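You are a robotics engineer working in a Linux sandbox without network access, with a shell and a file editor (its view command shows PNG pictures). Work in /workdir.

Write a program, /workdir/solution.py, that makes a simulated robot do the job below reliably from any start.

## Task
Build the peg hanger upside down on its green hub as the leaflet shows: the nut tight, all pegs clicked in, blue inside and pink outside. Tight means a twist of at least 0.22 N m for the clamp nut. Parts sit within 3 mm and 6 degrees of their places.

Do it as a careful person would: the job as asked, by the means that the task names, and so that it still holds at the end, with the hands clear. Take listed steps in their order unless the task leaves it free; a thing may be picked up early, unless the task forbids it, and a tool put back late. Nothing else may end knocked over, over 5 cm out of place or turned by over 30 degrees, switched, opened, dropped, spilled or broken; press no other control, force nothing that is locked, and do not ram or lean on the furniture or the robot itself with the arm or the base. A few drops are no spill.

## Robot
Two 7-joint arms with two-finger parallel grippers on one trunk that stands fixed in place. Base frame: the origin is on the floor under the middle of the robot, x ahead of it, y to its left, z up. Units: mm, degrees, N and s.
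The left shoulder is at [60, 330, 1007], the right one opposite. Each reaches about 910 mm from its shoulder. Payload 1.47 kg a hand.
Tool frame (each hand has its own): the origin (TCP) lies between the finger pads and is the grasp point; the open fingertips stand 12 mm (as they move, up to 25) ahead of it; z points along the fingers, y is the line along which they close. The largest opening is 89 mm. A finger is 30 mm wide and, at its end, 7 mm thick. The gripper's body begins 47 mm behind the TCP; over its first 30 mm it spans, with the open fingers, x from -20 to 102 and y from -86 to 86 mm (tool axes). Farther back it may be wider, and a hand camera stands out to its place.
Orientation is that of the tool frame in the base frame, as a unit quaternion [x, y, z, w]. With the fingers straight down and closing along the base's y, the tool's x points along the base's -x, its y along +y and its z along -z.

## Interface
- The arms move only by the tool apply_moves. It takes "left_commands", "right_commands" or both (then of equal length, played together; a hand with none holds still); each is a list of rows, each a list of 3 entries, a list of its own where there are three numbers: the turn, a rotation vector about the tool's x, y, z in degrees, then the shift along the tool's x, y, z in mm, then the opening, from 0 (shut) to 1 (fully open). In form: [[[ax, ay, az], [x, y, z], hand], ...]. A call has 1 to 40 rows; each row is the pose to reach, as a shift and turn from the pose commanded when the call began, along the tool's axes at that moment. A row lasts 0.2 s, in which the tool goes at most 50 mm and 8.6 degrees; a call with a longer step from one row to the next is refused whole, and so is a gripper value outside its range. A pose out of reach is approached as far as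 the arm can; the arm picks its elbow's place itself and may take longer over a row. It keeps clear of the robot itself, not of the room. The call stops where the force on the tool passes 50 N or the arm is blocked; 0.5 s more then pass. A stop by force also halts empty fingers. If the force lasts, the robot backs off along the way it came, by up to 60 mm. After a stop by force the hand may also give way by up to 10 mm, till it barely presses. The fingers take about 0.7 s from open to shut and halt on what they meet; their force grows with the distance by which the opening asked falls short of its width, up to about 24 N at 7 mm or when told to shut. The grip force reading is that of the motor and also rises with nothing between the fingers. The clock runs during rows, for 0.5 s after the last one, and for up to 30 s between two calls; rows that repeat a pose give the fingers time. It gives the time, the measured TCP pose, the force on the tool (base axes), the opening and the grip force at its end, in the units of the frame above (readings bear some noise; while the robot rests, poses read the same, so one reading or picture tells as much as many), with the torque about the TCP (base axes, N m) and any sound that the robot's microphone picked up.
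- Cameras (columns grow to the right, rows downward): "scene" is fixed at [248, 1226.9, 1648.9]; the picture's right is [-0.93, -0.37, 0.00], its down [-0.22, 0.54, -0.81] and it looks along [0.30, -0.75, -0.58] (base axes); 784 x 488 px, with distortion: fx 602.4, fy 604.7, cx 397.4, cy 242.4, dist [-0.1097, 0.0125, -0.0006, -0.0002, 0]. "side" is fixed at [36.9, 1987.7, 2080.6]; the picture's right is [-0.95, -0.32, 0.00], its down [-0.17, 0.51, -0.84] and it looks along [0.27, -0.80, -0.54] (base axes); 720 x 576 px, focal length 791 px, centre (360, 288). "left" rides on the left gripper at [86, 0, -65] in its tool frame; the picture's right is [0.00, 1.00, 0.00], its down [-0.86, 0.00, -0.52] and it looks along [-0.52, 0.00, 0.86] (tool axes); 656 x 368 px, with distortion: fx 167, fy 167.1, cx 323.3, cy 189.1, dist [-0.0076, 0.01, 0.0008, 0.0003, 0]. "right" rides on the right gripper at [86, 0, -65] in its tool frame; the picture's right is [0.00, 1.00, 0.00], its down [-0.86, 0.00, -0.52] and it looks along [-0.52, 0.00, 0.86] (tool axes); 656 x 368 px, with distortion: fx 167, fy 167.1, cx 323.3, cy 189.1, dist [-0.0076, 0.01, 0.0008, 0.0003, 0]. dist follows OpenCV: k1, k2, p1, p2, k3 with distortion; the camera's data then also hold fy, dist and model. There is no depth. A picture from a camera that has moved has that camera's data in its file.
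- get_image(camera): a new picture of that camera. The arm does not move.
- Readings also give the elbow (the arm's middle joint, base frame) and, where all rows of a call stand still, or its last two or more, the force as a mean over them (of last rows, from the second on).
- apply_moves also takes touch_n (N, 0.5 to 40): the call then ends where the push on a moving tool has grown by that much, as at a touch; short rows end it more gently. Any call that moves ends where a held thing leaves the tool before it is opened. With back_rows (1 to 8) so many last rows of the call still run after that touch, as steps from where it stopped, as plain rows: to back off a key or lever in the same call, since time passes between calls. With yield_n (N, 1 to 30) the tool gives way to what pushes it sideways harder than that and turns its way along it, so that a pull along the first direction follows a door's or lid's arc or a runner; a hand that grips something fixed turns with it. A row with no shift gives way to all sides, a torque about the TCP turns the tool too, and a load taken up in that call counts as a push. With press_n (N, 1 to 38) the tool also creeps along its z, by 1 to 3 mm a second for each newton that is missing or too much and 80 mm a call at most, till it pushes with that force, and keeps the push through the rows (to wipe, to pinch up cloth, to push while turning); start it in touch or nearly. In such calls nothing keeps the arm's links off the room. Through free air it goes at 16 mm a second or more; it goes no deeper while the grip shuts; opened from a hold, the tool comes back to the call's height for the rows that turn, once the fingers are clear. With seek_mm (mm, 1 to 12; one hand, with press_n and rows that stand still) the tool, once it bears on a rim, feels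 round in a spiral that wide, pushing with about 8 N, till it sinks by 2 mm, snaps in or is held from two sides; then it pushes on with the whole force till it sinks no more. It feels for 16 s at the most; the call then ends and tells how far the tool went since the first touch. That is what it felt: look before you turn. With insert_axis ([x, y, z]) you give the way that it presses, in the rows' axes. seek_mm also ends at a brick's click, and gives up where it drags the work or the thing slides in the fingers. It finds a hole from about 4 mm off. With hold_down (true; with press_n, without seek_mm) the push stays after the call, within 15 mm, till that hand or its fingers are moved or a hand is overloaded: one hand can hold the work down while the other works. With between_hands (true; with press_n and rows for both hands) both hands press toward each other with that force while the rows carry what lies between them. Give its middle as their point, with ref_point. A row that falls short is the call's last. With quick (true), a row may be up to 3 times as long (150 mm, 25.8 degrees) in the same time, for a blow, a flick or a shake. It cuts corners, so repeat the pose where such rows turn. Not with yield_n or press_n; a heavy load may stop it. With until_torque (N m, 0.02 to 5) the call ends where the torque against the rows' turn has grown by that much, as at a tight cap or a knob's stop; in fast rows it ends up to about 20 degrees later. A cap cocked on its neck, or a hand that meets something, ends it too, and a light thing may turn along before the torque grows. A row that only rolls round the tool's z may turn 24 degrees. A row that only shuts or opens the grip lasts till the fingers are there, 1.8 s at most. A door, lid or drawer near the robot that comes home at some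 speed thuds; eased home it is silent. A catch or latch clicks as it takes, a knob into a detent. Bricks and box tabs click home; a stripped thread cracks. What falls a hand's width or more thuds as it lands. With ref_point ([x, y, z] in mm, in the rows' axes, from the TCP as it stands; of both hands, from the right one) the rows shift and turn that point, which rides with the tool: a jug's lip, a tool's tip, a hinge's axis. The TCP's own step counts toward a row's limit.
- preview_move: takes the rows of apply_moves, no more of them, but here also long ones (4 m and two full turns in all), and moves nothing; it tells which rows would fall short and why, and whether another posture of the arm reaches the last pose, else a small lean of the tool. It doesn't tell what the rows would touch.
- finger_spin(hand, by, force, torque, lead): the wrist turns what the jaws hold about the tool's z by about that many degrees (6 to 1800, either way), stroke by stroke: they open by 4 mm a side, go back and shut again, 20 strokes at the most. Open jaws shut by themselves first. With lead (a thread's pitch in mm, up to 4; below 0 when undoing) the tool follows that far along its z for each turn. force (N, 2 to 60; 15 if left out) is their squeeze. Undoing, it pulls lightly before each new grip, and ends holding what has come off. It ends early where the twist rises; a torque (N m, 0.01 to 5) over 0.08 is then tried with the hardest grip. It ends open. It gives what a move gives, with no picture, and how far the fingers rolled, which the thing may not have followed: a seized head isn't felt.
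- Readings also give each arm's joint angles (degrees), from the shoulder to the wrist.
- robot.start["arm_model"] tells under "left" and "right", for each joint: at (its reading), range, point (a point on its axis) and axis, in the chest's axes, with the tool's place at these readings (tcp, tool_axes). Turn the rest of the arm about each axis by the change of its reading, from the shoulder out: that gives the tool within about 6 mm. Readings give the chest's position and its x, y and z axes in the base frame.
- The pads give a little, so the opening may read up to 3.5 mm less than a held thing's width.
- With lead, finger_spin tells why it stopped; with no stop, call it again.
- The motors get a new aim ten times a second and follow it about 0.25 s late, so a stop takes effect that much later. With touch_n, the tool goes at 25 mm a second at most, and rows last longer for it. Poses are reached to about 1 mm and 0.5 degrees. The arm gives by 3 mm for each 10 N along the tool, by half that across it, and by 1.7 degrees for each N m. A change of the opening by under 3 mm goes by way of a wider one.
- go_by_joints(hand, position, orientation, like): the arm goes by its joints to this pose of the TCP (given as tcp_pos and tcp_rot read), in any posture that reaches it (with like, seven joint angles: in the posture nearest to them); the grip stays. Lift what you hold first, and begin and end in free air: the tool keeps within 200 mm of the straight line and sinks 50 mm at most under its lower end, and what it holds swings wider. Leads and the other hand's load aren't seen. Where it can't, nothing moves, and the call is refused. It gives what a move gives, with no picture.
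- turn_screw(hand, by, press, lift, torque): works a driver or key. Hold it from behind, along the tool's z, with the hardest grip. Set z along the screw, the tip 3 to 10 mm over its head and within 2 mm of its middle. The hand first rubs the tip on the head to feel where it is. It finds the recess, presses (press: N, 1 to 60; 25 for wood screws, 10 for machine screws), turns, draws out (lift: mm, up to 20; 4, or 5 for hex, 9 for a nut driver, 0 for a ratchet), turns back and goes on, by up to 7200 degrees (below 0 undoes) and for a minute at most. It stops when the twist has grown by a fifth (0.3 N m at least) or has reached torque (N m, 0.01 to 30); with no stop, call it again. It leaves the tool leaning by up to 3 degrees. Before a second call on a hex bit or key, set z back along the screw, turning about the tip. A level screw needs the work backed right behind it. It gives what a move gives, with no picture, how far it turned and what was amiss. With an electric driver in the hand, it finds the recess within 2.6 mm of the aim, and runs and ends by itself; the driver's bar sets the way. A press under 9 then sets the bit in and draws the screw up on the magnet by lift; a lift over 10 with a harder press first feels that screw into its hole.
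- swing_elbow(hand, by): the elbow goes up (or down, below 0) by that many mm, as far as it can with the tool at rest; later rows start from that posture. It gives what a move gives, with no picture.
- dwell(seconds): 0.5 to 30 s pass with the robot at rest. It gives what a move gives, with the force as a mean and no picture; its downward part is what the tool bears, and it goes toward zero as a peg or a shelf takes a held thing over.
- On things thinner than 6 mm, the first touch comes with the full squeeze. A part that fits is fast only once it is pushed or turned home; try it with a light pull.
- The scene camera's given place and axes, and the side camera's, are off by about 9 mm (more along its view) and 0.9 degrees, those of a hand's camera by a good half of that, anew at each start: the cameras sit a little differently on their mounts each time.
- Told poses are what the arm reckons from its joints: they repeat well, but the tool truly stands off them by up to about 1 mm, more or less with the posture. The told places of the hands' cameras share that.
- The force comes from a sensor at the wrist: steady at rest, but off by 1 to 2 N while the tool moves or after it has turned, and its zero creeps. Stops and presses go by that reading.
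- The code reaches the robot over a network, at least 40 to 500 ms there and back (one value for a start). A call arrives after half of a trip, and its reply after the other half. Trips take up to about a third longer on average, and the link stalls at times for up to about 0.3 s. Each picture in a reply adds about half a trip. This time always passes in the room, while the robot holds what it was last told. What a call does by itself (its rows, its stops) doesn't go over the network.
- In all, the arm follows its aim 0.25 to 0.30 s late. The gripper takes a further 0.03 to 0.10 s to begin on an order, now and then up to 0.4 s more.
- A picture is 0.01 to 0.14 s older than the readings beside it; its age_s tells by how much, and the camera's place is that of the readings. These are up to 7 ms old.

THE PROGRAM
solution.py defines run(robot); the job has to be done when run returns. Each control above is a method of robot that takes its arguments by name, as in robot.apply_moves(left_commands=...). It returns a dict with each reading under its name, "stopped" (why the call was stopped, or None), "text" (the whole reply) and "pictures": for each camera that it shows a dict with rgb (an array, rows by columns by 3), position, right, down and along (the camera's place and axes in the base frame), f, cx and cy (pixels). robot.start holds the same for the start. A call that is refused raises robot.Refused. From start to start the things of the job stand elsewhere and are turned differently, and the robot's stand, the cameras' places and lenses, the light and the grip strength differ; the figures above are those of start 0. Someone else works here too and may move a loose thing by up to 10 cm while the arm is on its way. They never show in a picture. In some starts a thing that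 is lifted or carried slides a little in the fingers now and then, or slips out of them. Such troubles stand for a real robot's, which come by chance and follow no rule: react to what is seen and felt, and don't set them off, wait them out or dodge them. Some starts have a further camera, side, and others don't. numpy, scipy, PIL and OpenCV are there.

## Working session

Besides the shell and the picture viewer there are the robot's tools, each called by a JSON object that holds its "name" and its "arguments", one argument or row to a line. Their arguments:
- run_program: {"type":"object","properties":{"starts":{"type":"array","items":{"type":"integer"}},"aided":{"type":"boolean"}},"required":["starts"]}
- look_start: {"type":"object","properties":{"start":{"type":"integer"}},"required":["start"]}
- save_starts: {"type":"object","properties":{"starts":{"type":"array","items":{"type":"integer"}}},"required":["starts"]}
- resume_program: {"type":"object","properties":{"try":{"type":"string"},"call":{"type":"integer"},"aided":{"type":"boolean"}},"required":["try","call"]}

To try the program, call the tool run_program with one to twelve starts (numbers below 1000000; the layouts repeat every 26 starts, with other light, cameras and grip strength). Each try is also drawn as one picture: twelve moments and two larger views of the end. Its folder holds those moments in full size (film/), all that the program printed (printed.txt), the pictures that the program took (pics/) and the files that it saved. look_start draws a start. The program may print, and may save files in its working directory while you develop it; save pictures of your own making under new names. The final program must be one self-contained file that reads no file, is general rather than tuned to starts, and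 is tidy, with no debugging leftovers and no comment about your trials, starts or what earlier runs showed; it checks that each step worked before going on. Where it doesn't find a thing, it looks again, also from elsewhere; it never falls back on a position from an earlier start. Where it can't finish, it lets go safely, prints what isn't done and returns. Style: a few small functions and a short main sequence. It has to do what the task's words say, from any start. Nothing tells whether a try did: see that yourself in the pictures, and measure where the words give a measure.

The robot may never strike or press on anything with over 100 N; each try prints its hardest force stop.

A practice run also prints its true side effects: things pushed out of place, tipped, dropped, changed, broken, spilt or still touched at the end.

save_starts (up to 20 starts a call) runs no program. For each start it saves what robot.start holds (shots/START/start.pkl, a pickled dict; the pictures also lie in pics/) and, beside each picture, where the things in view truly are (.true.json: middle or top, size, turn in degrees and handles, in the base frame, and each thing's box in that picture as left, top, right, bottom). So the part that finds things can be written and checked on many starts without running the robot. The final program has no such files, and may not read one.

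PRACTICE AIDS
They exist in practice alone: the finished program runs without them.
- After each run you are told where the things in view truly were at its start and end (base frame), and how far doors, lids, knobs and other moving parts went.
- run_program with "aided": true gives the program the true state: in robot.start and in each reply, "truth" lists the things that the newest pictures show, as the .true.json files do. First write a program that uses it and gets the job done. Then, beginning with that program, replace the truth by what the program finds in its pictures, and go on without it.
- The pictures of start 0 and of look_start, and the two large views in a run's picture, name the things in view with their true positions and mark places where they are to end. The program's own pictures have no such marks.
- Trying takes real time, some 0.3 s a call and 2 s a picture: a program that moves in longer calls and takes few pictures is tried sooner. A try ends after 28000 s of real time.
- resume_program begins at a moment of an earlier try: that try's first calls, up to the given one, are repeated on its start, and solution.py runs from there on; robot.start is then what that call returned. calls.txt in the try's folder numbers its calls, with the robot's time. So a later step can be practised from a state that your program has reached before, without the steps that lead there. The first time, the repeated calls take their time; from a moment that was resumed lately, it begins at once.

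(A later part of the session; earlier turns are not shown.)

{"name": "run_program", "arguments": {
  "starts": [159,176,168,167,173,177,179,181,171,172,180,175]
}}

```text
start 159: the program ran to its end; ended at 1169 s after 627 calls; force stops 0; side effects: none; picture: runs/037_start159/film.png
truly, at the start (base frame, mm): hanger arm middle [339.0, 467.0, 727.0], turned 19.0 degrees; hanger arm middle [399.0, 168.0, 727.0], turned 178.0 degrees; hanger arm middle [380.0, 262.0, 727.0], turned -6.0 degrees; hanger arm middle [562.0, 181.0, 727.0], turned 37.0 degrees; hanger arm middle [491.0, 327.0, 727.0], turned -97.0 degrees; swivel peg middle [332.0, -235.0, 767.0], turned 0.0 degrees; swivel peg middle [380.0, -235.0, 767.0], turned 0.0 degrees; swivel peg middle [428.0, -295.0, 767.0], turned 0.0 degrees; swivel peg middle [476.0, -235.0, 767.0], turned 0.0 degrees; swivel peg middle [332.0, -295.0, 767.0], turned 0.0 degrees; swivel peg middle [524.0, -295.0, 767.0], turned 0.0 degrees; swivel peg middle [428.0, -235.0, 767.0], turned 0.0 degrees; swivel peg middle [524.0, -235.0, 767.0], turned 0.0 degrees; swivel peg middle [476.0, -295.0, 767.0], turned 0.0 degrees; swivel peg middle [380.0, -295.0, 767.0], turned 0.0 degrees; clamp nut middle [693.0, 9.0, 731.0], turned -32.0 degrees
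truly, at the end (base frame, mm): hanger arm middle [471.0, -38.0, 801.0], turned -72.0 degrees; hanger arm middle [367.0, -4.0, 801.0], turned -144.0 degrees; hanger arm middle [471.0, 140.0, 801.0], turned 72.0 degrees; hanger arm middle [367.0, 106.0, 801.0], turned 144.0 degrees; hanger arm middle [536.0, 50.0, 801.0], turned 0.0 degrees; swivel peg middle [361.0, -7.0, 840.0], turned -143.0 degrees; swivel peg middle [314.0, -41.0, 840.0], turned -144.0 degrees; swivel peg middle [543.0, 50.0, 840.0], turned 0.0 degrees; swivel peg middle [315.0, 144.0, 840.0], turned -36.0 degrees; swivel peg middle [362.0, 110.0, 840.0], turned -36.0 degrees; swivel peg middle [601.0, 50.0, 840.0], turned -1.0 degrees; swivel peg middle [473.0, -44.0, 840.0], turned -72.0 degrees; swivel peg middle [490.0, 201.0, 840.0], turned 72.0 degrees; swivel peg middle [473.0, 146.0, 840.0], turned 72.0 degrees; swivel peg middle [491.0, -99.0, 840.0], turned -71.0 degrees; clamp nut middle [443.0, 51.0, 817.0], turned -50.0 degrees
The peg hanger is built.

start 176: the program ran to its end; ended at 1427 s after 698 calls; force stops 0; side effects: none; picture: runs/037_start176/film.png
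truly, at the start (base frame, mm): hanger arm middle [563.0, 252.0, 727.0], turned 51.0 degrees; hanger arm middle [693.0, 343.0, 727.0], turned 66.0 degrees; hanger arm middle [862.0, 359.0, 727.0], turned -89.0 degrees; hanger arm middle [578.0, 521.0, 727.0], turned 146.0 degrees; hanger arm middle [780.0, 313.0, 727.0], turned -105.0 degrees; swivel peg middle [582.0, -185.0, 767.0], turned 0.0 degrees; swivel peg middle [630.0, -185.0, 767.0], turned 0.0 degrees; swivel peg middle [678.0, -245.0, 767.0], turned 0.0 degrees; swivel peg middle [726.0, -185.0, 767.0], turned 0.0 degrees; swivel peg middle [582.0, -245.0, 767.0], turned 0.0 degrees; swivel peg middle [774.0, -245.0, 767.0], turned 0.0 degrees; swivel peg middle [678.0, -185.0, 767.0], turned 0.0 degrees; swivel peg middle [774.0, -185.0, 767.0], turned 0.0 degrees; swivel peg middle [726.0, -245.0, 767.0], turned 0.0 degrees; swivel peg middle [630.0, -245.0, 767.0], turned 0.0 degrees; clamp nut middle [575.0, -76.0, 731.0], turned -91.0 degrees
truly, at the end (base frame, mm): hanger arm middle [618.0, 155.0, 801.0], turned 144.0 degrees; hanger arm middle [786.0, 100.0, 801.0], turned 0.0 degrees; hanger arm middle [723.0, 189.0, 801.0], turned 71.0 degrees; hanger arm middle [723.0, 11.0, 801.0], turned -71.0 degrees; hanger arm middle [618.0, 45.0, 801.0], turned -144.0 degrees; swivel peg middle [725.0, 195.0, 840.0], turned 71.0 degrees; swivel peg middle [566.0, 193.0, 840.0], turned 144.0 degrees; swivel peg middle [613.0, 159.0, 840.0], turned -36.0 degrees; swivel peg middle [851.0, 100.0, 840.0], turned -1.0 degrees; swivel peg middle [725.0, 5.0, 840.0], turned -72.0 degrees; swivel peg middle [743.0, 250.0, 840.0], turned -109.0 degrees; swivel peg middle [793.0, 100.0, 840.0], turned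 0.0 degrees; swivel peg middle [565.0, 7.0, 840.0], turned 36.0 degrees; swivel peg middle [612.0, 41.0, 840.0], turned 36.0 degrees; swivel peg middle [743.0, -50.0, 840.0], turned -71.0 degrees; clamp nut middle [693.0, 100.0, 817.0], turned -89.0 degrees
The peg hanger is built.

start 168: the program ran to its end; ended at 1229 s after 584 calls; force stops 0; side effects: none; picture: runs/037_start168/film.png
truly, at the start (base frame, mm): hanger arm middle [476.0, 253.0, 727.0], turned 97.0 degrees; hanger arm middle [733.0, 113.0, 727.0], turned 76.0 degrees; hanger arm middle [471.0, 489.0, 727.0], turned -102.0 degrees; hanger arm middle [609.0, 190.0, 727.0], turned -22.0 degrees; hanger arm middle [679.0, 347.0, 727.0], turned -44.0 degrees; swivel peg middle [532.0, -235.0, 767.0], turned 0.0 degrees; swivel peg middle [580.0, -235.0, 767.0], turned 0.0 degrees; swivel peg middle [628.0, -295.0, 767.0], turned 0.0 degrees; swivel peg middle [676.0, -235.0, 767.0], turned 0.0 degrees; swivel peg middle [532.0, -295.0, 767.0], turned 0.0 degrees; swivel peg middle [724.0, -295.0, 767.0], turned 0.0 degrees; swivel peg middle [628.0, -235.0, 767.0], turned 0.0 degrees; swivel peg middle [724.0, -235.0, 767.0], turned 0.0 degrees; swivel peg middle [676.0, -295.0, 767.0], turned 0.0 degrees; swivel peg middle [580.0, -295.0, 767.0], turned 0.0 degrees; clamp nut middle [615.0, -120.0, 731.0], turned 47.0 degrees
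truly, at the end (base frame, mm): hanger arm middle [673.0, 139.0, 801.0], turned 72.0 degrees; hanger arm middle [568.0, -4.0, 801.0], turned -144.0 degrees; hanger arm middle [568.0, 106.0, 801.0], turned 144.0 degrees; hanger arm middle [736.0, 50.0, 801.0], turned 0.0 degrees; hanger arm middle [672.0, -38.0, 801.0], turned -72.0 degrees; swivel peg middle [675.0, 145.0, 840.0], turned 73.0 degrees; swivel peg middle [801.0, 49.0, 840.0], turned 0.0 degrees; swivel peg middle [674.0, -44.0, 840.0], turned -72.0 degrees; swivel peg middle [515.0, -42.0, 840.0], turned 35.0 degrees; swivel peg middle [562.0, -8.0, 840.0], turned 36.0 degrees; swivel peg middle [516.0, 144.0, 840.0], turned 144.0 degrees; swivel peg middle [743.0, 50.0, 840.0], turned 0.0 degrees; swivel peg middle [692.0, -99.0, 840.0], turned -71.0 degrees; swivel peg middle [562.0, 110.0, 840.0], turned 144.0 degrees; swivel peg middle [693.0, 201.0, 840.0], turned -108.0 degrees; clamp nut middle [643.0, 51.0, 817.0], turned 28.0 degrees
The peg hanger is built.

start 167: the program ran to its end; ended at 1602 s after 733 calls; force stops 0; side effects: none; picture: runs/037_start167/film.png
truly, at the start (base frame, mm): hanger arm middle [497.0, 388.0, 727.0], turned 91.0 degrees; hanger arm middle [713.0, 118.0, 727.0], turned -166.0 degrees; hanger arm middle [590.0, 267.0, 727.0], turned -13.0 degrees; hanger arm middle [832.0, 352.0, 727.0], turned 91.0 degrees; hanger arm middle [802.0, 235.0, 727.0], turned 174.0 degrees; swivel peg middle [582.0, -285.0, 767.0], turned 0.0 degrees; swivel peg middle [630.0, -285.0, 767.0], turned 0.0 degrees; swivel peg middle [678.0, -345.0, 767.0], turned 0.0 degrees; swivel peg middle [726.0, -285.0, 767.0], turned 0.0 degrees; swivel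 peg middle [582.0, -345.0, 767.0], turned 0.0 degrees; swivel peg middle [774.0, -345.0, 767.0], turned 0.0 degrees; swivel peg middle [678.0, -285.0, 767.0], turned 0.0 degrees; swivel peg middle [774.0, -285.0, 767.0], turned 0.0 degrees; swivel peg middle [726.0, -345.0, 767.0], turned 0.0 degrees; swivel peg middle [630.0, -345.0, 767.0], turned 0.0 degrees; clamp nut middle [659.0, -468.0, 731.0], turned -142.0 degrees
truly, at the end (base frame, mm): hanger arm middle [617.0, -55.0, 801.0], turned -144.0 degrees; hanger arm middle [721.0, 89.0, 801.0], turned 73.0 degrees; hanger arm middle [721.0, -88.0, 801.0], turned -72.0 degrees; hanger arm middle [786.0, 1.0, 801.0], turned 1.0 degrees; hanger arm middle [618.0, 56.0, 801.0], turned 144.0 degrees; swivel peg middle [723.0, 95.0, 840.0], turned 73.0 degrees; swivel peg middle [565.0, -93.0, 840.0], turned -143.0 degrees; swivel peg middle [612.0, -59.0, 840.0], turned 37.0 degrees; swivel peg middle [566.0, 94.0, 840.0], turned 143.0 degrees; swivel peg middle [792.0, 1.0, 840.0], turned 1.0 degrees; swivel peg middle [741.0, -149.0, 840.0], turned -72.0 degrees; swivel peg middle [723.0, -94.0, 840.0], turned -72.0 degrees; swivel peg middle [850.0, 2.0, 840.0], turned 0.0 degrees; swivel peg middle [612.0, 60.0, 840.0], turned 144.0 degrees; swivel peg middle [741.0, 151.0, 840.0], turned 72.0 degrees; clamp nut middle [693.0, 1.0, 817.0], turned -162.0 degrees
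Looking again: the fingers didn't get hold of the blue peg.
The peg hanger is built.

start 173: the program ran to its end; ended at 1650 s after 1036 calls; force stops 0; side effects: none; picture: runs/037_start173/film.png
truly, at the start (base frame, mm): hanger arm middle [537.0, 173.0, 727.0], turned -170.0 degrees; hanger arm middle [552.0, 393.0, 727.0], turned -125.0 degrees; hanger arm middle [420.0, 282.0, 727.0], turned -90.0 degrees; hanger arm middle [718.0, 128.0, 727.0], turned -84.0 degrees; hanger arm middle [694.0, 394.0, 727.0], turned -132.0 degrees; swivel peg middle [482.0, -285.0, 767.0], turned 0.0 degrees; swivel peg middle [530.0, -285.0, 767.0], turned 0.0 degrees; swivel peg middle [578.0, -345.0, 767.0], turned 0.0 degrees; swivel peg middle [626.0, -285.0, 767.0], turned 0.0 degrees; swivel peg middle [482.0, -345.0, 767.0], turned 0.0 degrees; swivel peg middle [674.0, -345.0, 767.0], turned 0.0 degrees; swivel peg middle [578.0, -285.0, 767.0], turned 0.0 degrees; swivel peg middle [674.0, -285.0, 767.0], turned 0.0 degrees; swivel peg middle [626.0, -345.0, 767.0], turned 0.0 degrees; swivel peg middle [530.0, -345.0, 767.0], turned 0.0 degrees; clamp nut middle [790.0, -83.0, 731.0], turned 92.0 degrees
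truly, at the end (base frame, mm): hanger arm middle [517.0, 55.0, 801.0], turned 144.0 degrees; hanger arm middle [621.0, 90.0, 801.0], turned 73.0 degrees; hanger arm middle [517.0, -55.0, 801.0], turned -144.0 degrees; hanger arm middle [673.0, 67.0, 727.0], turned -85.0 degrees; hanger arm middle [686.0, 0.0, 801.0], turned 0.0 degrees; swivel peg middle [482.0, -285.0, 767.0], turned 0.0 degrees; swivel peg middle [530.0, -285.0, 767.0], turned 0.0 degrees; swivel peg middle [578.0, -345.0, 767.0], turned 0.0 degrees; swivel peg middle [626.0, -285.0, 767.0], turned 0.0 degrees; swivel peg middle [482.0, -345.0, 767.0], turned 0.0 degrees; swivel peg middle [674.0, -345.0, 767.0], turned 0.0 degrees; swivel peg middle [578.0, -285.0, 767.0], turned 0.0 degrees; swivel peg middle [674.0, -285.0, 767.0], turned 0.0 degrees; swivel peg middle [626.0, -345.0, 767.0], turned 0.0 degrees; swivel peg middle [530.0, -345.0, 767.0], turned 0.0 degrees; clamp nut middle [790.0, -83.0, 731.0], turned 92.0 degrees
Looking again: no hanger arm is found within reach.
Looking again: no hanger arm is found within reach.
Looking again: no hanger arm is found within reach.
Looking again: no hanger arm is found within reach.
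Looking again: no hanger arm is found within reach.
Looking again: no hanger arm is found within reach.
Looking again: no hanger arm is found within reach.
Looking again: no hanger arm is found within reach.
Stopped: a hanger arm couldn't be fitted. Not fitted: 1 x hanger arm, 1 x clamp nut, 5 x blue peg, 5 x pink peg

start 177: the program ran to its end; ended at 1087 s after 579 calls; force stops 0; side effects: none; picture: runs/037_start177/film.png
truly, at the start (base frame, mm): hanger arm middle [527.0, 209.0, 727.0], turned -78.0 degrees; hanger arm middle [453.0, 256.0, 727.0], turned -96.0 degrees; hanger arm middle [595.0, 208.0, 727.0], turned 95.0 degrees; hanger arm middle [299.0, 395.0, 727.0], turned -104.0 degrees; hanger arm middle [396.0, 426.0, 727.0], turned -91.0 degrees; swivel peg middle [332.0, -235.0, 767.0], turned 0.0 degrees; swivel peg middle [380.0, -235.0, 767.0], turned 0.0 degrees; swivel peg middle [428.0, -295.0, 767.0], turned 0.0 degrees; swivel peg middle [476.0, -235.0, 767.0], turned 0.0 degrees; swivel peg middle [332.0, -295.0, 767.0], turned 0.0 degrees; swivel peg middle [524.0, -295.0, 767.0], turned 0.0 degrees; swivel peg middle [428.0, -235.0, 767.0], turned 0.0 degrees; swivel peg middle [524.0, -235.0, 767.0], turned 0.0 degrees; swivel peg middle [476.0, -295.0, 767.0], turned 0.0 degrees; swivel peg middle [380.0, -295.0, 767.0], turned 0.0 degrees; clamp nut middle [602.0, -135.0, 731.0], turned -82.0 degrees
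truly, at the end (base frame, mm): hanger arm middle [368.0, -6.0, 801.0], turned -143.0 degrees; hanger arm middle [536.0, 52.0, 801.0], turned 2.0 degrees; hanger arm middle [471.0, 139.0, 801.0], turned 73.0 degrees; hanger arm middle [473.0, -39.0, 801.0], turned -71.0 degrees; hanger arm middle [367.0, 105.0, 801.0], turned 145.0 degrees; swivel peg middle [475.0, -45.0, 840.0], turned -70.0 degrees; swivel peg middle [316.0, -44.0, 840.0], turned -143.0 degrees; swivel peg middle [543.0, 52.0, 840.0], turned 2.0 degrees; swivel peg middle [601.0, 54.0, 840.0], turned 1.0 degrees; swivel peg middle [363.0, -9.0, 840.0], turned -143.0 degrees; swivel peg middle [315.0, 142.0, 840.0], turned 144.0 degrees; swivel peg middle [362.0, 108.0, 840.0], turned -35.0 degrees; swivel peg middle [491.0, 200.0, 840.0], turned 72.0 degrees; swivel peg middle [473.0, 145.0, 840.0], turned 72.0 degrees; swivel peg middle [494.0, -100.0, 840.0], turned -72.0 degrees; clamp nut middle [443.0, 50.0, 817.0], turned -99.0 degrees
The peg hanger is built.

start 179: the program ran to its end; ended at 1764 s after 1002 calls; force stops 0; side effects: none; picture: runs/037_start179/film.png
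truly, at the start (base frame, mm): hanger arm middle [457.0, 316.0, 727.0], turned 99.0 degrees; hanger arm middle [607.0, 376.0, 727.0], turned -86.0 degrees; hanger arm middle [546.0, 414.0, 727.0], turned -75.0 degrees; hanger arm middle [781.0, 175.0, 727.0], turned -103.0 degrees; hanger arm middle [728.0, 351.0, 727.0], turned 118.0 degrees; swivel peg middle [532.0, -235.0, 767.0], turned 0.0 degrees; swivel peg middle [580.0, -235.0, 767.0], turned 0.0 degrees; swivel peg middle [628.0, -295.0, 767.0], turned 0.0 degrees; swivel peg middle [676.0, -235.0, 767.0], turned 0.0 degrees; swivel peg middle [532.0, -295.0, 767.0], turned 0.0 degrees; swivel peg middle [724.0, -295.0, 767.0], turned 0.0 degrees; swivel peg middle [628.0, -235.0, 767.0], turned 0.0 degrees; swivel peg middle [724.0, -235.0, 767.0], turned 0.0 degrees; swivel peg middle [676.0, -295.0, 767.0], turned 0.0 degrees; swivel peg middle [580.0, -295.0, 767.0], turned 0.0 degrees; clamp nut middle [542.0, 51.0, 731.0], turned 91.0 degrees
truly, at the end (base frame, mm): hanger arm middle [736.0, 50.0, 801.0], turned 0.0 degrees; hanger arm middle [568.0, 106.0, 801.0], turned 144.0 degrees; hanger arm middle [671.0, -38.0, 801.0], turned -72.0 degrees; hanger arm middle [673.0, 139.0, 801.0], turned 71.0 degrees; hanger arm middle [567.0, -4.0, 801.0], turned -144.0 degrees; swivel peg middle [676.0, 145.0, 840.0], turned 71.0 degrees; swivel peg middle [694.0, 200.0, 840.0], turned -109.0 degrees; swivel peg middle [562.0, -8.0, 840.0], turned 35.0 degrees; swivel peg middle [515.0, -42.0, 840.0], turned 36.0 degrees; swivel peg middle [673.0, -45.0, 840.0], turned -73.0 degrees; swivel peg middle [690.0, -100.0, 840.0], turned -71.0 degrees; swivel peg middle [743.0, 50.0, 840.0], turned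 1.0 degrees; swivel peg middle [515.0, 144.0, 840.0], turned 145.0 degrees; swivel peg middle [562.0, 110.0, 840.0], turned 145.0 degrees; swivel peg middle [801.0, 51.0, 840.0], turned -180.0 degrees; clamp nut middle [643.0, 51.0, 817.0], turned -139.0 degrees
Looking again: a part slipped out of the fingers.
Looking again: a part slipped out of the fingers.
Looking again: a part slipped out of the fingers.
The peg hanger is built.

start 181: the program ran to its end; ended at 2932 s after 1686 calls; force stops 0; side effects: none; picture: runs/037_start181/film.png
truly, at the start (base frame, mm): hanger arm middle [527.0, 87.0, 727.0], turned -101.0 degrees; hanger arm middle [657.0, 118.0, 727.0], turned -11.0 degrees; hanger arm middle [771.0, 138.0, 727.0], turned -88.0 degrees; hanger arm middle [663.0, 336.0, 727.0], turned 126.0 degrees; hanger arm middle [560.0, 321.0, 727.0], turned 80.0 degrees; swivel peg middle [582.0, -285.0, 767.0], turned 0.0 degrees; swivel peg middle [630.0, -285.0, 767.0], turned 0.0 degrees; swivel peg middle [678.0, -345.0, 767.0], turned 0.0 degrees; swivel peg middle [726.0, -285.0, 767.0], turned 0.0 degrees; swivel peg middle [582.0, -345.0, 767.0], turned 0.0 degrees; swivel peg middle [774.0, -345.0, 767.0], turned 0.0 degrees; swivel peg middle [678.0, -285.0, 767.0], turned 0.0 degrees; swivel peg middle [774.0, -285.0, 767.0], turned 0.0 degrees; swivel peg middle [726.0, -345.0, 767.0], turned 0.0 degrees; swivel peg middle [630.0, -345.0, 767.0], turned 0.0 degrees; clamp nut middle [610.0, -188.0, 731.0], turned 70.0 degrees
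truly, at the end (base frame, mm): hanger arm middle [721.0, -89.0, 801.0], turned -72.0 degrees; hanger arm middle [617.0, -53.0, 801.0], turned -145.0 degrees; hanger arm middle [723.0, 89.0, 801.0], turned 72.0 degrees; hanger arm middle [618.0, 55.0, 801.0], turned 144.0 degrees; hanger arm middle [787.0, 0.0, 801.0], turned 0.0 degrees; swivel peg middle [725.0, 95.0, 840.0], turned 73.0 degrees; swivel peg middle [630.0, -285.0, 767.0], turned 0.0 degrees; swivel peg middle [664.0, -74.0, 727.0], turned -97.0 degrees; swivel peg middle [726.0, -285.0, 767.0], turned 0.0 degrees; swivel peg middle [793.0, 0.0, 840.0], turned 0.0 degrees; swivel peg middle [774.0, -345.0, 767.0], turned 0.0 degrees; swivel peg middle [613.0, 59.0, 840.0], turned 143.0 degrees; swivel peg middle [774.0, -285.0, 767.0], turned 0.0 degrees; swivel peg middle [611.0, -57.0, 840.0], turned 35.0 degrees; swivel peg middle [630.0, -345.0, 767.0], turned 0.0 degrees; clamp nut middle [693.0, 0.0, 817.0], turned 56.0 degrees
Looking again: a part slipped out of the fingers.
Looking again: a part slipped out of the fingers.
Looking again: no blue peg is found within reach.
Looking again: no blue peg is found within reach.
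Looking again: no blue peg is found within reach.
Looking again: no blue peg is found within reach.
Looking again: no blue peg is found within reach.
Looking again: no blue peg is found within reach.
Looking again: no blue peg is found within reach.
Looking again: no blue peg is found within reach.
Stopped: a blue peg couldn't be fitted. Not fitted: 1 x blue peg, 5 x pink peg

start 171: the program ran to its end; ended at 1504 s after 696 calls; force stops 0; side effects: none; picture: runs/037_start171/film.png
truly, at the start (base frame, mm): hanger arm middle [467.0, 60.0, 727.0], turned 72.0 degrees; hanger arm middle [582.0, 206.0, 727.0], turned -127.0 degrees; hanger arm middle [793.0, 19.0, 727.0], turned 125.0 degrees; hanger arm middle [672.0, 242.0, 727.0], turned -100.0 degrees; hanger arm middle [765.0, 348.0, 727.0], turned 80.0 degrees; swivel peg middle [532.0, -335.0, 767.0], turned 0.0 degrees; swivel peg middle [580.0, -335.0, 767.0], turned 0.0 degrees; swivel peg middle [628.0, -395.0, 767.0], turned 0.0 degrees; swivel peg middle [676.0, -335.0, 767.0], turned 0.0 degrees; swivel peg middle [532.0, -395.0, 767.0], turned 0.0 degrees; swivel peg middle [724.0, -395.0, 767.0], turned 0.0 degrees; swivel peg middle [628.0, -335.0, 767.0], turned 0.0 degrees; swivel peg middle [724.0, -335.0, 767.0], turned 0.0 degrees; swivel peg middle [676.0, -395.0, 767.0], turned 0.0 degrees; swivel peg middle [580.0, -395.0, 767.0], turned 0.0 degrees; clamp nut middle [616.0, -189.0, 731.0], turned 155.0 degrees
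truly, at the end (base frame, mm): hanger arm middle [670.0, -139.0, 801.0], turned -73.0 degrees; hanger arm middle [736.0, -51.0, 801.0], turned 0.0 degrees; hanger arm middle [567.0, -104.0, 801.0], turned -145.0 degrees; hanger arm middle [568.0, 6.0, 801.0], turned 144.0 degrees; hanger arm middle [673.0, 38.0, 801.0], turned 71.0 degrees; swivel peg middle [675.0, 45.0, 840.0], turned -108.0 degrees; swivel peg middle [801.0, -51.0, 840.0], turned -179.0 degrees; swivel peg middle [562.0, -107.0, 840.0], turned -144.0 degrees; swivel peg middle [694.0, 100.0, 840.0], turned 71.0 degrees; swivel peg middle [743.0, -51.0, 840.0], turned 180.0 degrees; swivel peg middle [516.0, 44.0, 840.0], turned 144.0 degrees; swivel peg middle [672.0, -145.0, 840.0], turned -73.0 degrees; swivel peg middle [514.0, -141.0, 840.0], turned -144.0 degrees; swivel peg middle [562.0, 10.0, 840.0], turned 143.0 degrees; swivel peg middle [689.0, -201.0, 840.0], turned -71.0 degrees; clamp nut middle [643.0, -50.0, 817.0], turned 134.0 degrees
The peg hanger is built.

start 172: the program ran to its end; ended at 1229 s after 629 calls; force stops 0; side effects: none; picture: runs/037_start172/film.png
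truly, at the start (base frame, mm): hanger arm middle [523.0, 516.0, 727.0], turned 98.0 degrees; hanger arm middle [541.0, 364.0, 727.0], turned -158.0 degrees; hanger arm middle [665.0, 454.0, 727.0], turned 87.0 degrees; hanger arm middle [742.0, 123.0, 727.0], turned 89.0 degrees; hanger arm middle [774.0, 331.0, 727.0], turned 85.0 degrees; swivel peg middle [532.0, -235.0, 767.0], turned 0.0 degrees; swivel peg middle [580.0, -235.0, 767.0], turned 0.0 degrees; swivel peg middle [628.0, -295.0, 767.0], turned 0.0 degrees; swivel peg middle [676.0, -235.0, 767.0], turned 0.0 degrees; swivel peg middle [532.0, -295.0, 767.0], turned 0.0 degrees; swivel peg middle [724.0, -295.0, 767.0], turned 0.0 degrees; swivel peg middle [628.0, -235.0, 767.0], turned 0.0 degrees; swivel peg middle [724.0, -235.0, 767.0], turned 0.0 degrees; swivel peg middle [676.0, -295.0, 767.0], turned 0.0 degrees; swivel peg middle [580.0, -295.0, 767.0], turned 0.0 degrees; clamp nut middle [564.0, 181.0, 731.0], turned 57.0 degrees
truly, at the end (base frame, mm): hanger arm middle [735.0, 51.0, 801.0], turned 0.0 degrees; hanger arm middle [672.0, -38.0, 801.0], turned -71.0 degrees; hanger arm middle [671.0, 140.0, 801.0], turned 73.0 degrees; hanger arm middle [567.0, -4.0, 801.0], turned -144.0 degrees; hanger arm middle [567.0, 105.0, 801.0], turned 144.0 degrees; swivel peg middle [673.0, 146.0, 840.0], turned 73.0 degrees; swivel peg middle [800.0, 51.0, 840.0], turned 0.0 degrees; swivel peg middle [674.0, -44.0, 840.0], turned -72.0 degrees; swivel peg middle [515.0, -43.0, 840.0], turned 36.0 degrees; swivel peg middle [742.0, 51.0, 840.0], turned 0.0 degrees; swivel peg middle [514.0, 143.0, 840.0], turned 144.0 degrees; swivel peg middle [562.0, -8.0, 840.0], turned 37.0 degrees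; swivel peg middle [692.0, -99.0, 840.0], turned -72.0 degrees; swivel peg middle [561.0, 109.0, 840.0], turned 144.0 degrees; swivel peg middle [691.0, 202.0, 840.0], turned -107.0 degrees; clamp nut middle [643.0, 51.0, 817.0], turned 12.0 degrees
The peg hanger is built.

start 180: the program ran to its end; ended at 1314 s after 582 calls; force stops 0; side effects: none; picture: runs/037_start180/film.png
truly, at the start (base frame, mm): hanger arm middle [478.0, 399.0, 727.0], turned -85.0 degrees; hanger arm middle [587.0, 206.0, 727.0], turned -71.0 degrees; hanger arm middle [587.0, 397.0, 727.0], turned -110.0 degrees; hanger arm middle [662.0, 322.0, 727.0], turned 89.0 degrees; hanger arm middle [706.0, 293.0, 727.0], turned -87.0 degrees; swivel peg middle [532.0, -285.0, 767.0], turned 0.0 degrees; swivel peg middle [580.0, -285.0, 767.0], turned 0.0 degrees; swivel peg middle [628.0, -345.0, 767.0], turned 0.0 degrees; swivel peg middle [676.0, -285.0, 767.0], turned 0.0 degrees; swivel peg middle [532.0, -345.0, 767.0], turned 0.0 degrees; swivel peg middle [724.0, -345.0, 767.0], turned 0.0 degrees; swivel peg middle [628.0, -285.0, 767.0], turned 0.0 degrees; swivel peg middle [724.0, -285.0, 767.0], turned 0.0 degrees; swivel peg middle [676.0, -345.0, 767.0], turned 0.0 degrees; swivel peg middle [580.0, -345.0, 767.0], turned 0.0 degrees; clamp nut middle [605.0, -477.0, 731.0], turned 50.0 degrees
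truly, at the end (base frame, mm): hanger arm middle [671.0, -89.0, 801.0], turned -72.0 degrees; hanger arm middle [567.0, -54.0, 801.0], turned -145.0 degrees; hanger arm middle [736.0, -1.0, 801.0], turned 0.0 degrees; hanger arm middle [567.0, 55.0, 801.0], turned 144.0 degrees; hanger arm middle [673.0, 89.0, 801.0], turned 72.0 degrees; swivel peg middle [675.0, 95.0, 840.0], turned -108.0 degrees; swivel peg middle [693.0, 150.0, 840.0], turned 71.0 degrees; swivel peg middle [562.0, -58.0, 840.0], turned 34.0 degrees; swivel peg middle [691.0, -150.0, 840.0], turned -72.0 degrees; swivel peg middle [673.0, -95.0, 840.0], turned -73.0 degrees; swivel peg middle [515.0, 93.0, 840.0], turned 144.0 degrees; swivel peg middle [743.0, -1.0, 840.0], turned 179.0 degrees; swivel peg middle [514.0, -91.0, 840.0], turned 36.0 degrees; swivel peg middle [562.0, 59.0, 840.0], turned 144.0 degrees; swivel peg middle [801.0, -2.0, 840.0], turned 0.0 degrees; clamp nut middle [643.0, 0.0, 817.0], turned 37.0 degrees
The peg hanger is built.

start 175: the program ran to its end; ended at 1207 s after 639 calls; force stops 0; side effects: none; picture: runs/037_start175/film.png
truly, at the start (base frame, mm): hanger arm middle [384.0, -26.0, 727.0], turned 79.0 degrees; hanger arm middle [490.0, 174.0, 727.0], turned -121.0 degrees; hanger arm middle [413.0, 283.0, 727.0], turned -91.0 degrees; hanger arm middle [666.0, 140.0, 727.0], turned 86.0 degrees; hanger arm middle [669.0, 394.0, 727.0], turned -132.0 degrees; swivel peg middle [432.0, -285.0, 767.0], turned 0.0 degrees; swivel peg middle [480.0, -285.0, 767.0], turned 0.0 degrees; swivel peg middle [528.0, -345.0, 767.0], turned 0.0 degrees; swivel peg middle [576.0, -285.0, 767.0], turned 0.0 degrees; swivel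 peg middle [432.0, -345.0, 767.0], turned 0.0 degrees; swivel peg middle [624.0, -345.0, 767.0], turned 0.0 degrees; swivel peg middle [528.0, -285.0, 767.0], turned 0.0 degrees; swivel peg middle [624.0, -285.0, 767.0], turned 0.0 degrees; swivel peg middle [576.0, -345.0, 767.0], turned 0.0 degrees; swivel peg middle [480.0, -345.0, 767.0], turned 0.0 degrees; clamp nut middle [750.0, -63.0, 731.0], turned -15.0 degrees
truly, at the end (base frame, mm): hanger arm middle [467.0, -56.0, 801.0], turned -143.0 degrees; hanger arm middle [466.0, 54.0, 801.0], turned 145.0 degrees; hanger arm middle [572.0, -89.0, 801.0], turned -71.0 degrees; hanger arm middle [637.0, 0.0, 801.0], turned 1.0 degrees; hanger arm middle [572.0, 88.0, 801.0], turned 72.0 degrees; swivel peg middle [574.0, -96.0, 840.0], turned -72.0 degrees; swivel peg middle [701.0, 0.0, 840.0], turned 180.0 degrees; swivel peg middle [643.0, 0.0, 840.0], turned 0.0 degrees; swivel peg middle [592.0, -150.0, 840.0], turned -72.0 degrees; swivel peg middle [574.0, 94.0, 840.0], turned 73.0 degrees; swivel peg middle [413.0, 91.0, 840.0], turned 144.0 degrees; swivel peg middle [462.0, -60.0, 840.0], turned 36.0 degrees; swivel peg middle [415.0, -94.0, 840.0], turned 36.0 degrees; swivel peg middle [461.0, 57.0, 840.0], turned 144.0 degrees; swivel peg middle [592.0, 149.0, 840.0], turned -109.0 degrees; clamp nut middle [543.0, 0.0, 817.0], turned -18.0 degrees
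The peg hanger is built.
```

```bash
cd /workdir; grep -E "# (PLAN|TROUBLE|NUDGE|fine|last look|survey)" -A0 runs/037_start173/trace.txt | cut -c1-250 | head -32; echo; grep -nE "# (PLAN|TROUBLE|NUDGE|fine|taking|shown|survey)" runs/037_start181/trace.txt | cut -c1-250 | sed -n 1,50p
```

```text
   # survey 242 MB [592.91, 0.3, 793.9, 0.0, 0.0, 0.07] [array([-3.2, -1.1, -7.2, -0.2, -0. , -0.4]), array([-3.3,  1.1, -5.4, -0.2,  0.4,  0.2])] 
--
   # PLAN arm rest 0 cost 0 left at [710.6 194.  720.4] grip [62.   0.   2.5] tilt 0 side 180 slant [ 0.  0. -0.] exit [0. 0. 0.] drawn 0 goal [620.4   0.3 793.9   0.1]
--
   # last look arm [-0.0, -0.0, 0.0, 0.0, 0.0, -0.0] [0.0, 0.0, 0.0, 0.0] -0.8 
--
   # fine 0.64 True rest 0 
   # PLAN arm rest 0 cost 0 left at [602.3 183.4 720.4] grip [52.   0.   2.5] tilt 0 side 180 slant [-0.  0.  0.] exit [0. 0. 0.] drawn 0 goal [570.6  16.4 793.9 144.1]
--
   # last look arm [0.05, -0.2, 0.0, 0.0, 0.0, -0.02] [0.88, 0.94, 1.0, 0.94] 1 
--
   # PLAN arm rest 0 cost 0 left at [419.9 347.  720.4] grip [52.   0.   2.5] tilt 0 side 180 slant [0. 0. 0.] exit [0. 0. 0.] drawn 0 goal [ 570.7  -15.9  793.9 -143.9]
--
   # last look arm [-0.38, 0.26, 0.0, 0.0, 0.0, -0.11] [0.99, 1.0, 1.0, 1.0] 1 
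--
   # PLAN arm rest 0 cost 0 left at [589.7 447.1 720.4] grip [52.   0.   2.5] tilt 0 side 180 slant [0. 0. 0.] exit [0. 0. 0.] drawn 0 goal [601.4  26.5 793.9  72.1]
--
   # last look arm [-0.13, 0.32, 0.0, 0.0, 0.0, -0.1] [0.96, 1.0, 1.0, 0.94] 1 
--
   # PLAN arm rest 0 cost 0 left at [738.5 442.9 720.4] grip [52.   0.   2.5] tilt 0 side 180 slant [-0.  0. -0.] exit [0. 0. 0.] drawn 0 goal [620.4   0.3 793.9   0.1]
--
   # last look arm [-0.29, 0.19, 0.0, 0.0, 0.0, -0.09] [0.89, 1.0, 1.0, 1.0] 1 
--
   # TROUBLE no hanger arm is found within reach
--
   # survey 280 MB 
--
   # TROUBLE no hanger arm is found within reach
--
   # survey 296 MB 
--
   # TROUBLE no hanger arm is found within reach

108:   # survey 241 MB [692.82, 0.77, 794.06, 0.0, 0.0, 0.04] [array([-4.4,  3.9, 10.1,  0. ,  0.1, -0.1]), array([-5.1, -1.3, -3.5, -0.1, -0.2,  0.1])] 
110:   # PLAN arm rest 0 cost 4 left at [591.9 132.  720.6] grip [52.   0.   2.5] tilt 0 side 0 slant [-4.9  1.  -0. ] exit [-20.   34.6   0. ] drawn 0 goal [ 670.6  -15.4  794.1 -144. ]
136:   # PLAN arm rest 0 cost 4 left at [768.5 205.3 720.6] grip [14.7 -0.   5.6] tilt 12 side 180 slant [ 0.  0. -0.] exit [  0. 120.   0.] drawn 0 goal None
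158:   # PLAN arm rest 0 cost 4 right at [539.7 152.1 720.6] grip [89.3  0.   5.6] tilt -12 side 180 slant [-0. -0.  0.] exit [0. 0. 0.] drawn 0 goal [701.3 -25.4 794.1 -72. ]
171:   # TROUBLE a part slipped out of the fingers
288:   # fine 0.72 True rest 2 
289:   # survey 338 MB 
291:   # PLAN arm rest 2 cost 1 left at [527.  153.  729.6] grip [11.5  6.5  6. ] tilt 0 side 180 slant [-0.  0.  0.] exit [0. 0. 0.] drawn 0 goal [701.3 -25.4 794.1 -72. ]
307:   # shown [-15.0, 0.0, -3.0, 0.0, 2.0, 0.0] 0.67 [0.01, -0.0, -0.31, -0.0, -0.04, -0.0] [0.21, 0.06, 0.06, 0.0, 1.0, 1.0, 0.0, 0.0, 0.0] [619.7, 292.6, 805.4] 
314:   # taking over taker [62.0, -0.0, 26.5] [0.0, 0.0, -1.0] giver [11.18, -18.13, 6.0] [-0.0, 1.0, -0.0]
335:   # PLAN arm rest 0 cost 0 left at [600.6 246.2 720.6] grip [52.   0.   2.5] tilt 0 side 180 slant [0. 0. 0.] exit [0. 0. 0.] drawn 0 goal [701.3  26.9 794.1  72. ]
363:   # PLAN arm rest 0 cost 0 left at [701.1 283.1 720.6] grip [52.   0.   2.5] tilt 0 side 180 slant [ 0.  0. -0.] exit [0. 0. 0.] drawn 0 goal [670.6  16.9 794.1 144. ]
384:   # PLAN arm rest 0 cost 3 left at [548.9 256.1 720.6] grip [57.3 -0.   8.6] tilt 24 side 180 slant [-0.  0. -0.] exit [0. 0. 0.] drawn 0 goal [720.3   0.8 794.1   0. ]
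423:   # PLAN nut rest 0 cost 0 right at [ 610.2 -188.2  720.6] grip [0.  0.  6.5] tilt 0 side 0 slant [0. 0. 0.] exit [0. 0. 0.] drawn 0 goal [692.8   0.8 806.1   0. ]
555:   # PLAN blue rest 0 cost 4 right at [ 581.9 -344.7  727.6] grip [ 0.  0. 54.] tilt 32 side 0 slant [-0. -0. -0.] exit [0. 0. 0.] drawn 0 goal [793.6   0.7 799.1   0.2]
576:   # PLAN blue rest 0 cost 4 right at [ 582.  -284.5  727.6] grip [ 0.  0. 54.] tilt 32 side 0 slant [ 0. -0. -0.] exit [0. 0. 0.] drawn 0 goal [724.8  95.  799.1  71.6]
598:   # PLAN blue rest 0 cost 0 right at [ 678.1 -344.6  727.6] grip [ 0.  0. 54.] tilt 0 side 0 slant [ 0. -0.  0.] exit [0. 0. 0.] drawn 0 goal [610.9 -57.2 799.1  35.2]
609:   # TROUBLE a part slipped out of the fingers
730:   # fine 0.67 True rest 3 
731:   # survey 433 MB 
733:   # PLAN blue rest 0 cost 0 right at [ 725.9 -344.8  727.6] grip [ 0.  0. 54.] tilt 0 side 0 slant [0. 0. 0.] exit [0. 0. 0.] drawn 0 goal [610.9 -57.2 799.1  35.2]
754:   # PLAN blue rest 0 cost 0 right at [ 677.6 -284.6  727.6] grip [ 0.  0. 54.] tilt 0 side 0 slant [0. 0. 0.] exit [0. 0. 0.] drawn 0 goal [612.2  59.7 799.1 143.9]
776:   # TROUBLE no blue peg is found within reach
907:   # fine 0.67 True rest 3 
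908:   # survey 433 MB 
910:   # TROUBLE no blue peg is found within reach
1040:   # fine 0.67 True rest 3 
1041:   # survey 433 MB 
1043:   # TROUBLE no blue peg is found within reach
1173:   # fine 0.68 True rest 3 
1174:   # survey 446 MB 
1176:   # TROUBLE no blue peg is found within reach
1306:   # fine 0.66 True rest 3 
1307:   # survey 467 MB 
1309:   # TROUBLE no blue peg is found within reach
1439:   # fine 0.67 True rest 3 
1440:   # survey 488 MB 
1442:   # TROUBLE no blue peg is found within reach
1572:   # fine 0.67 True rest 3 
1573:   # survey 509 MB 
1575:   # TROUBLE no blue peg is found within reach
1705:   # fine 0.66 True rest 3 
1706:   # survey 530 MB 
1708:   # TROUBLE no blue peg is found within reach
1838:   # fine 0.68 True rest 3 
1839:   # survey 551 MB 
```

View /workdir/runs/037_start173/film.png

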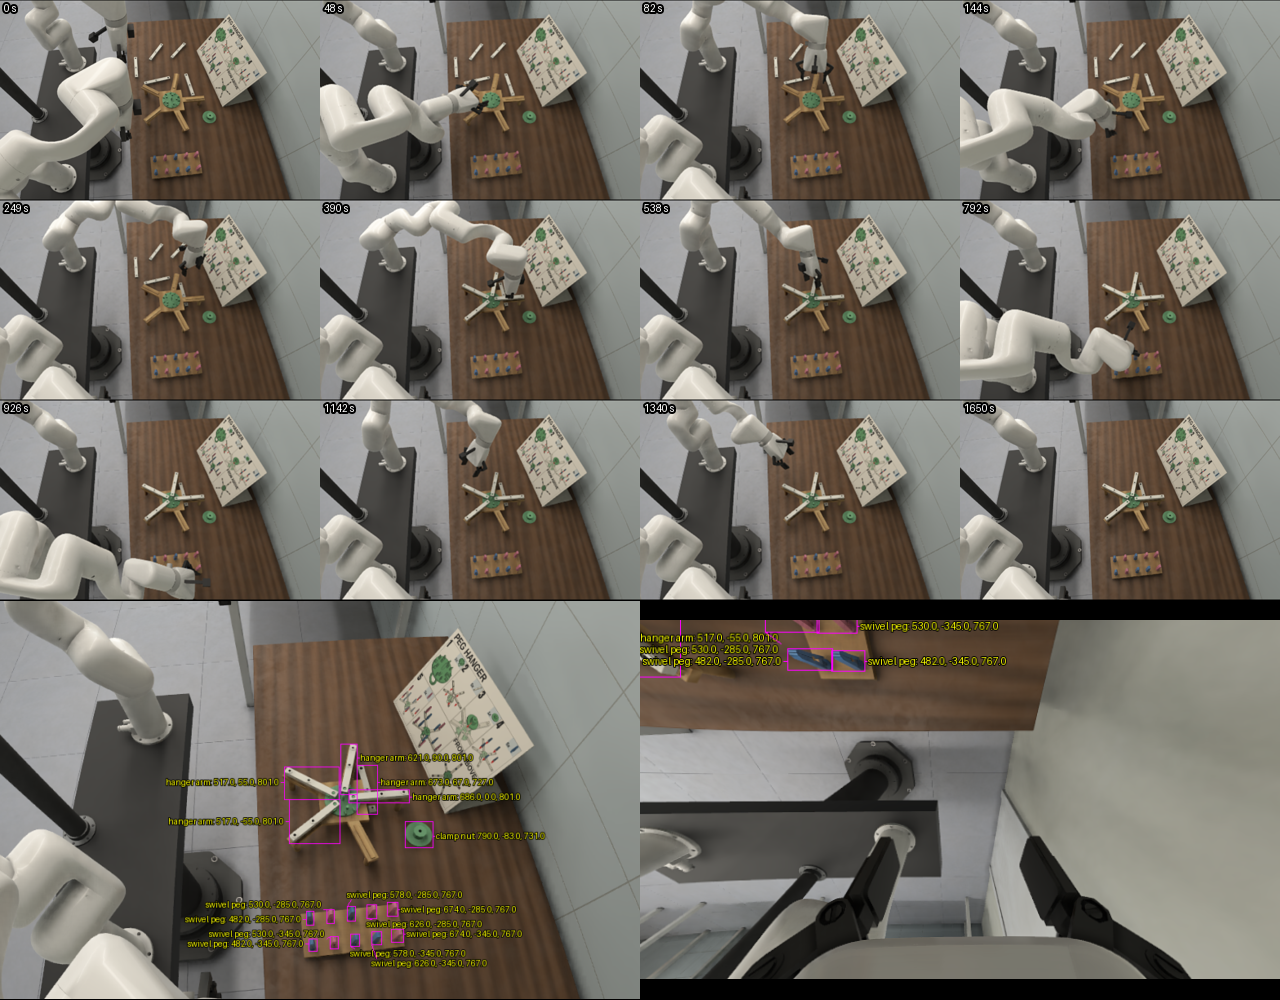

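```bash
cd /workdir; cat t59.py
```

```text
# nudge planner dry run: real drop places + random ones; predicted outcomes with noise
from t22 import *
from t50 import case
rng=np.random.default_rng(int(sys.argv[2])); N=int(sys.argv[3]); ok=bad=0
for s in range(N):
    s=int(rng.integers(26)); kind=rng.choice(sys.argv[1].split()); b,part,goals=case(s,kind,rng); t=time.time()
    if b.from_edge(part.middle())<10: continue
    line=f'{s} {kind} r{part.rest()} {(part.middle()-place(b.hub.pose))[:2].round().astype(int).tolist()} y{bearing((part.pose@MIDDLES[kind])[:3,0]):.0f}'
    for k in range(5):
        picks=pick_options(b,part)
        if picks: line+=f' PICK {min(p.cost for p in picks.values()):.0f}'; break
        r=best_push(b,part)
        if not r: line+=' STUCK'; break
        hand,route,pose=r; line+=f' |{hand.name[0]} t{np.degrees(np.arcsin(route[0][2,0])):.0f}'
        part.pose=pose; part.pose=about(shift(*part.middle()),flat(*rng.normal(0,4,2),0,rng.normal(0,8)))@pose
        line+=f'>{(part.middle()-place(b.hub.pose))[:2].round().astype(int).tolist()}'
    good='PICK' in line; ok+=good; bad+=not good
    if k or not good: print(line,f'{time.time()-t:.0f}s',flush=True)
print(ok,bad)
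```

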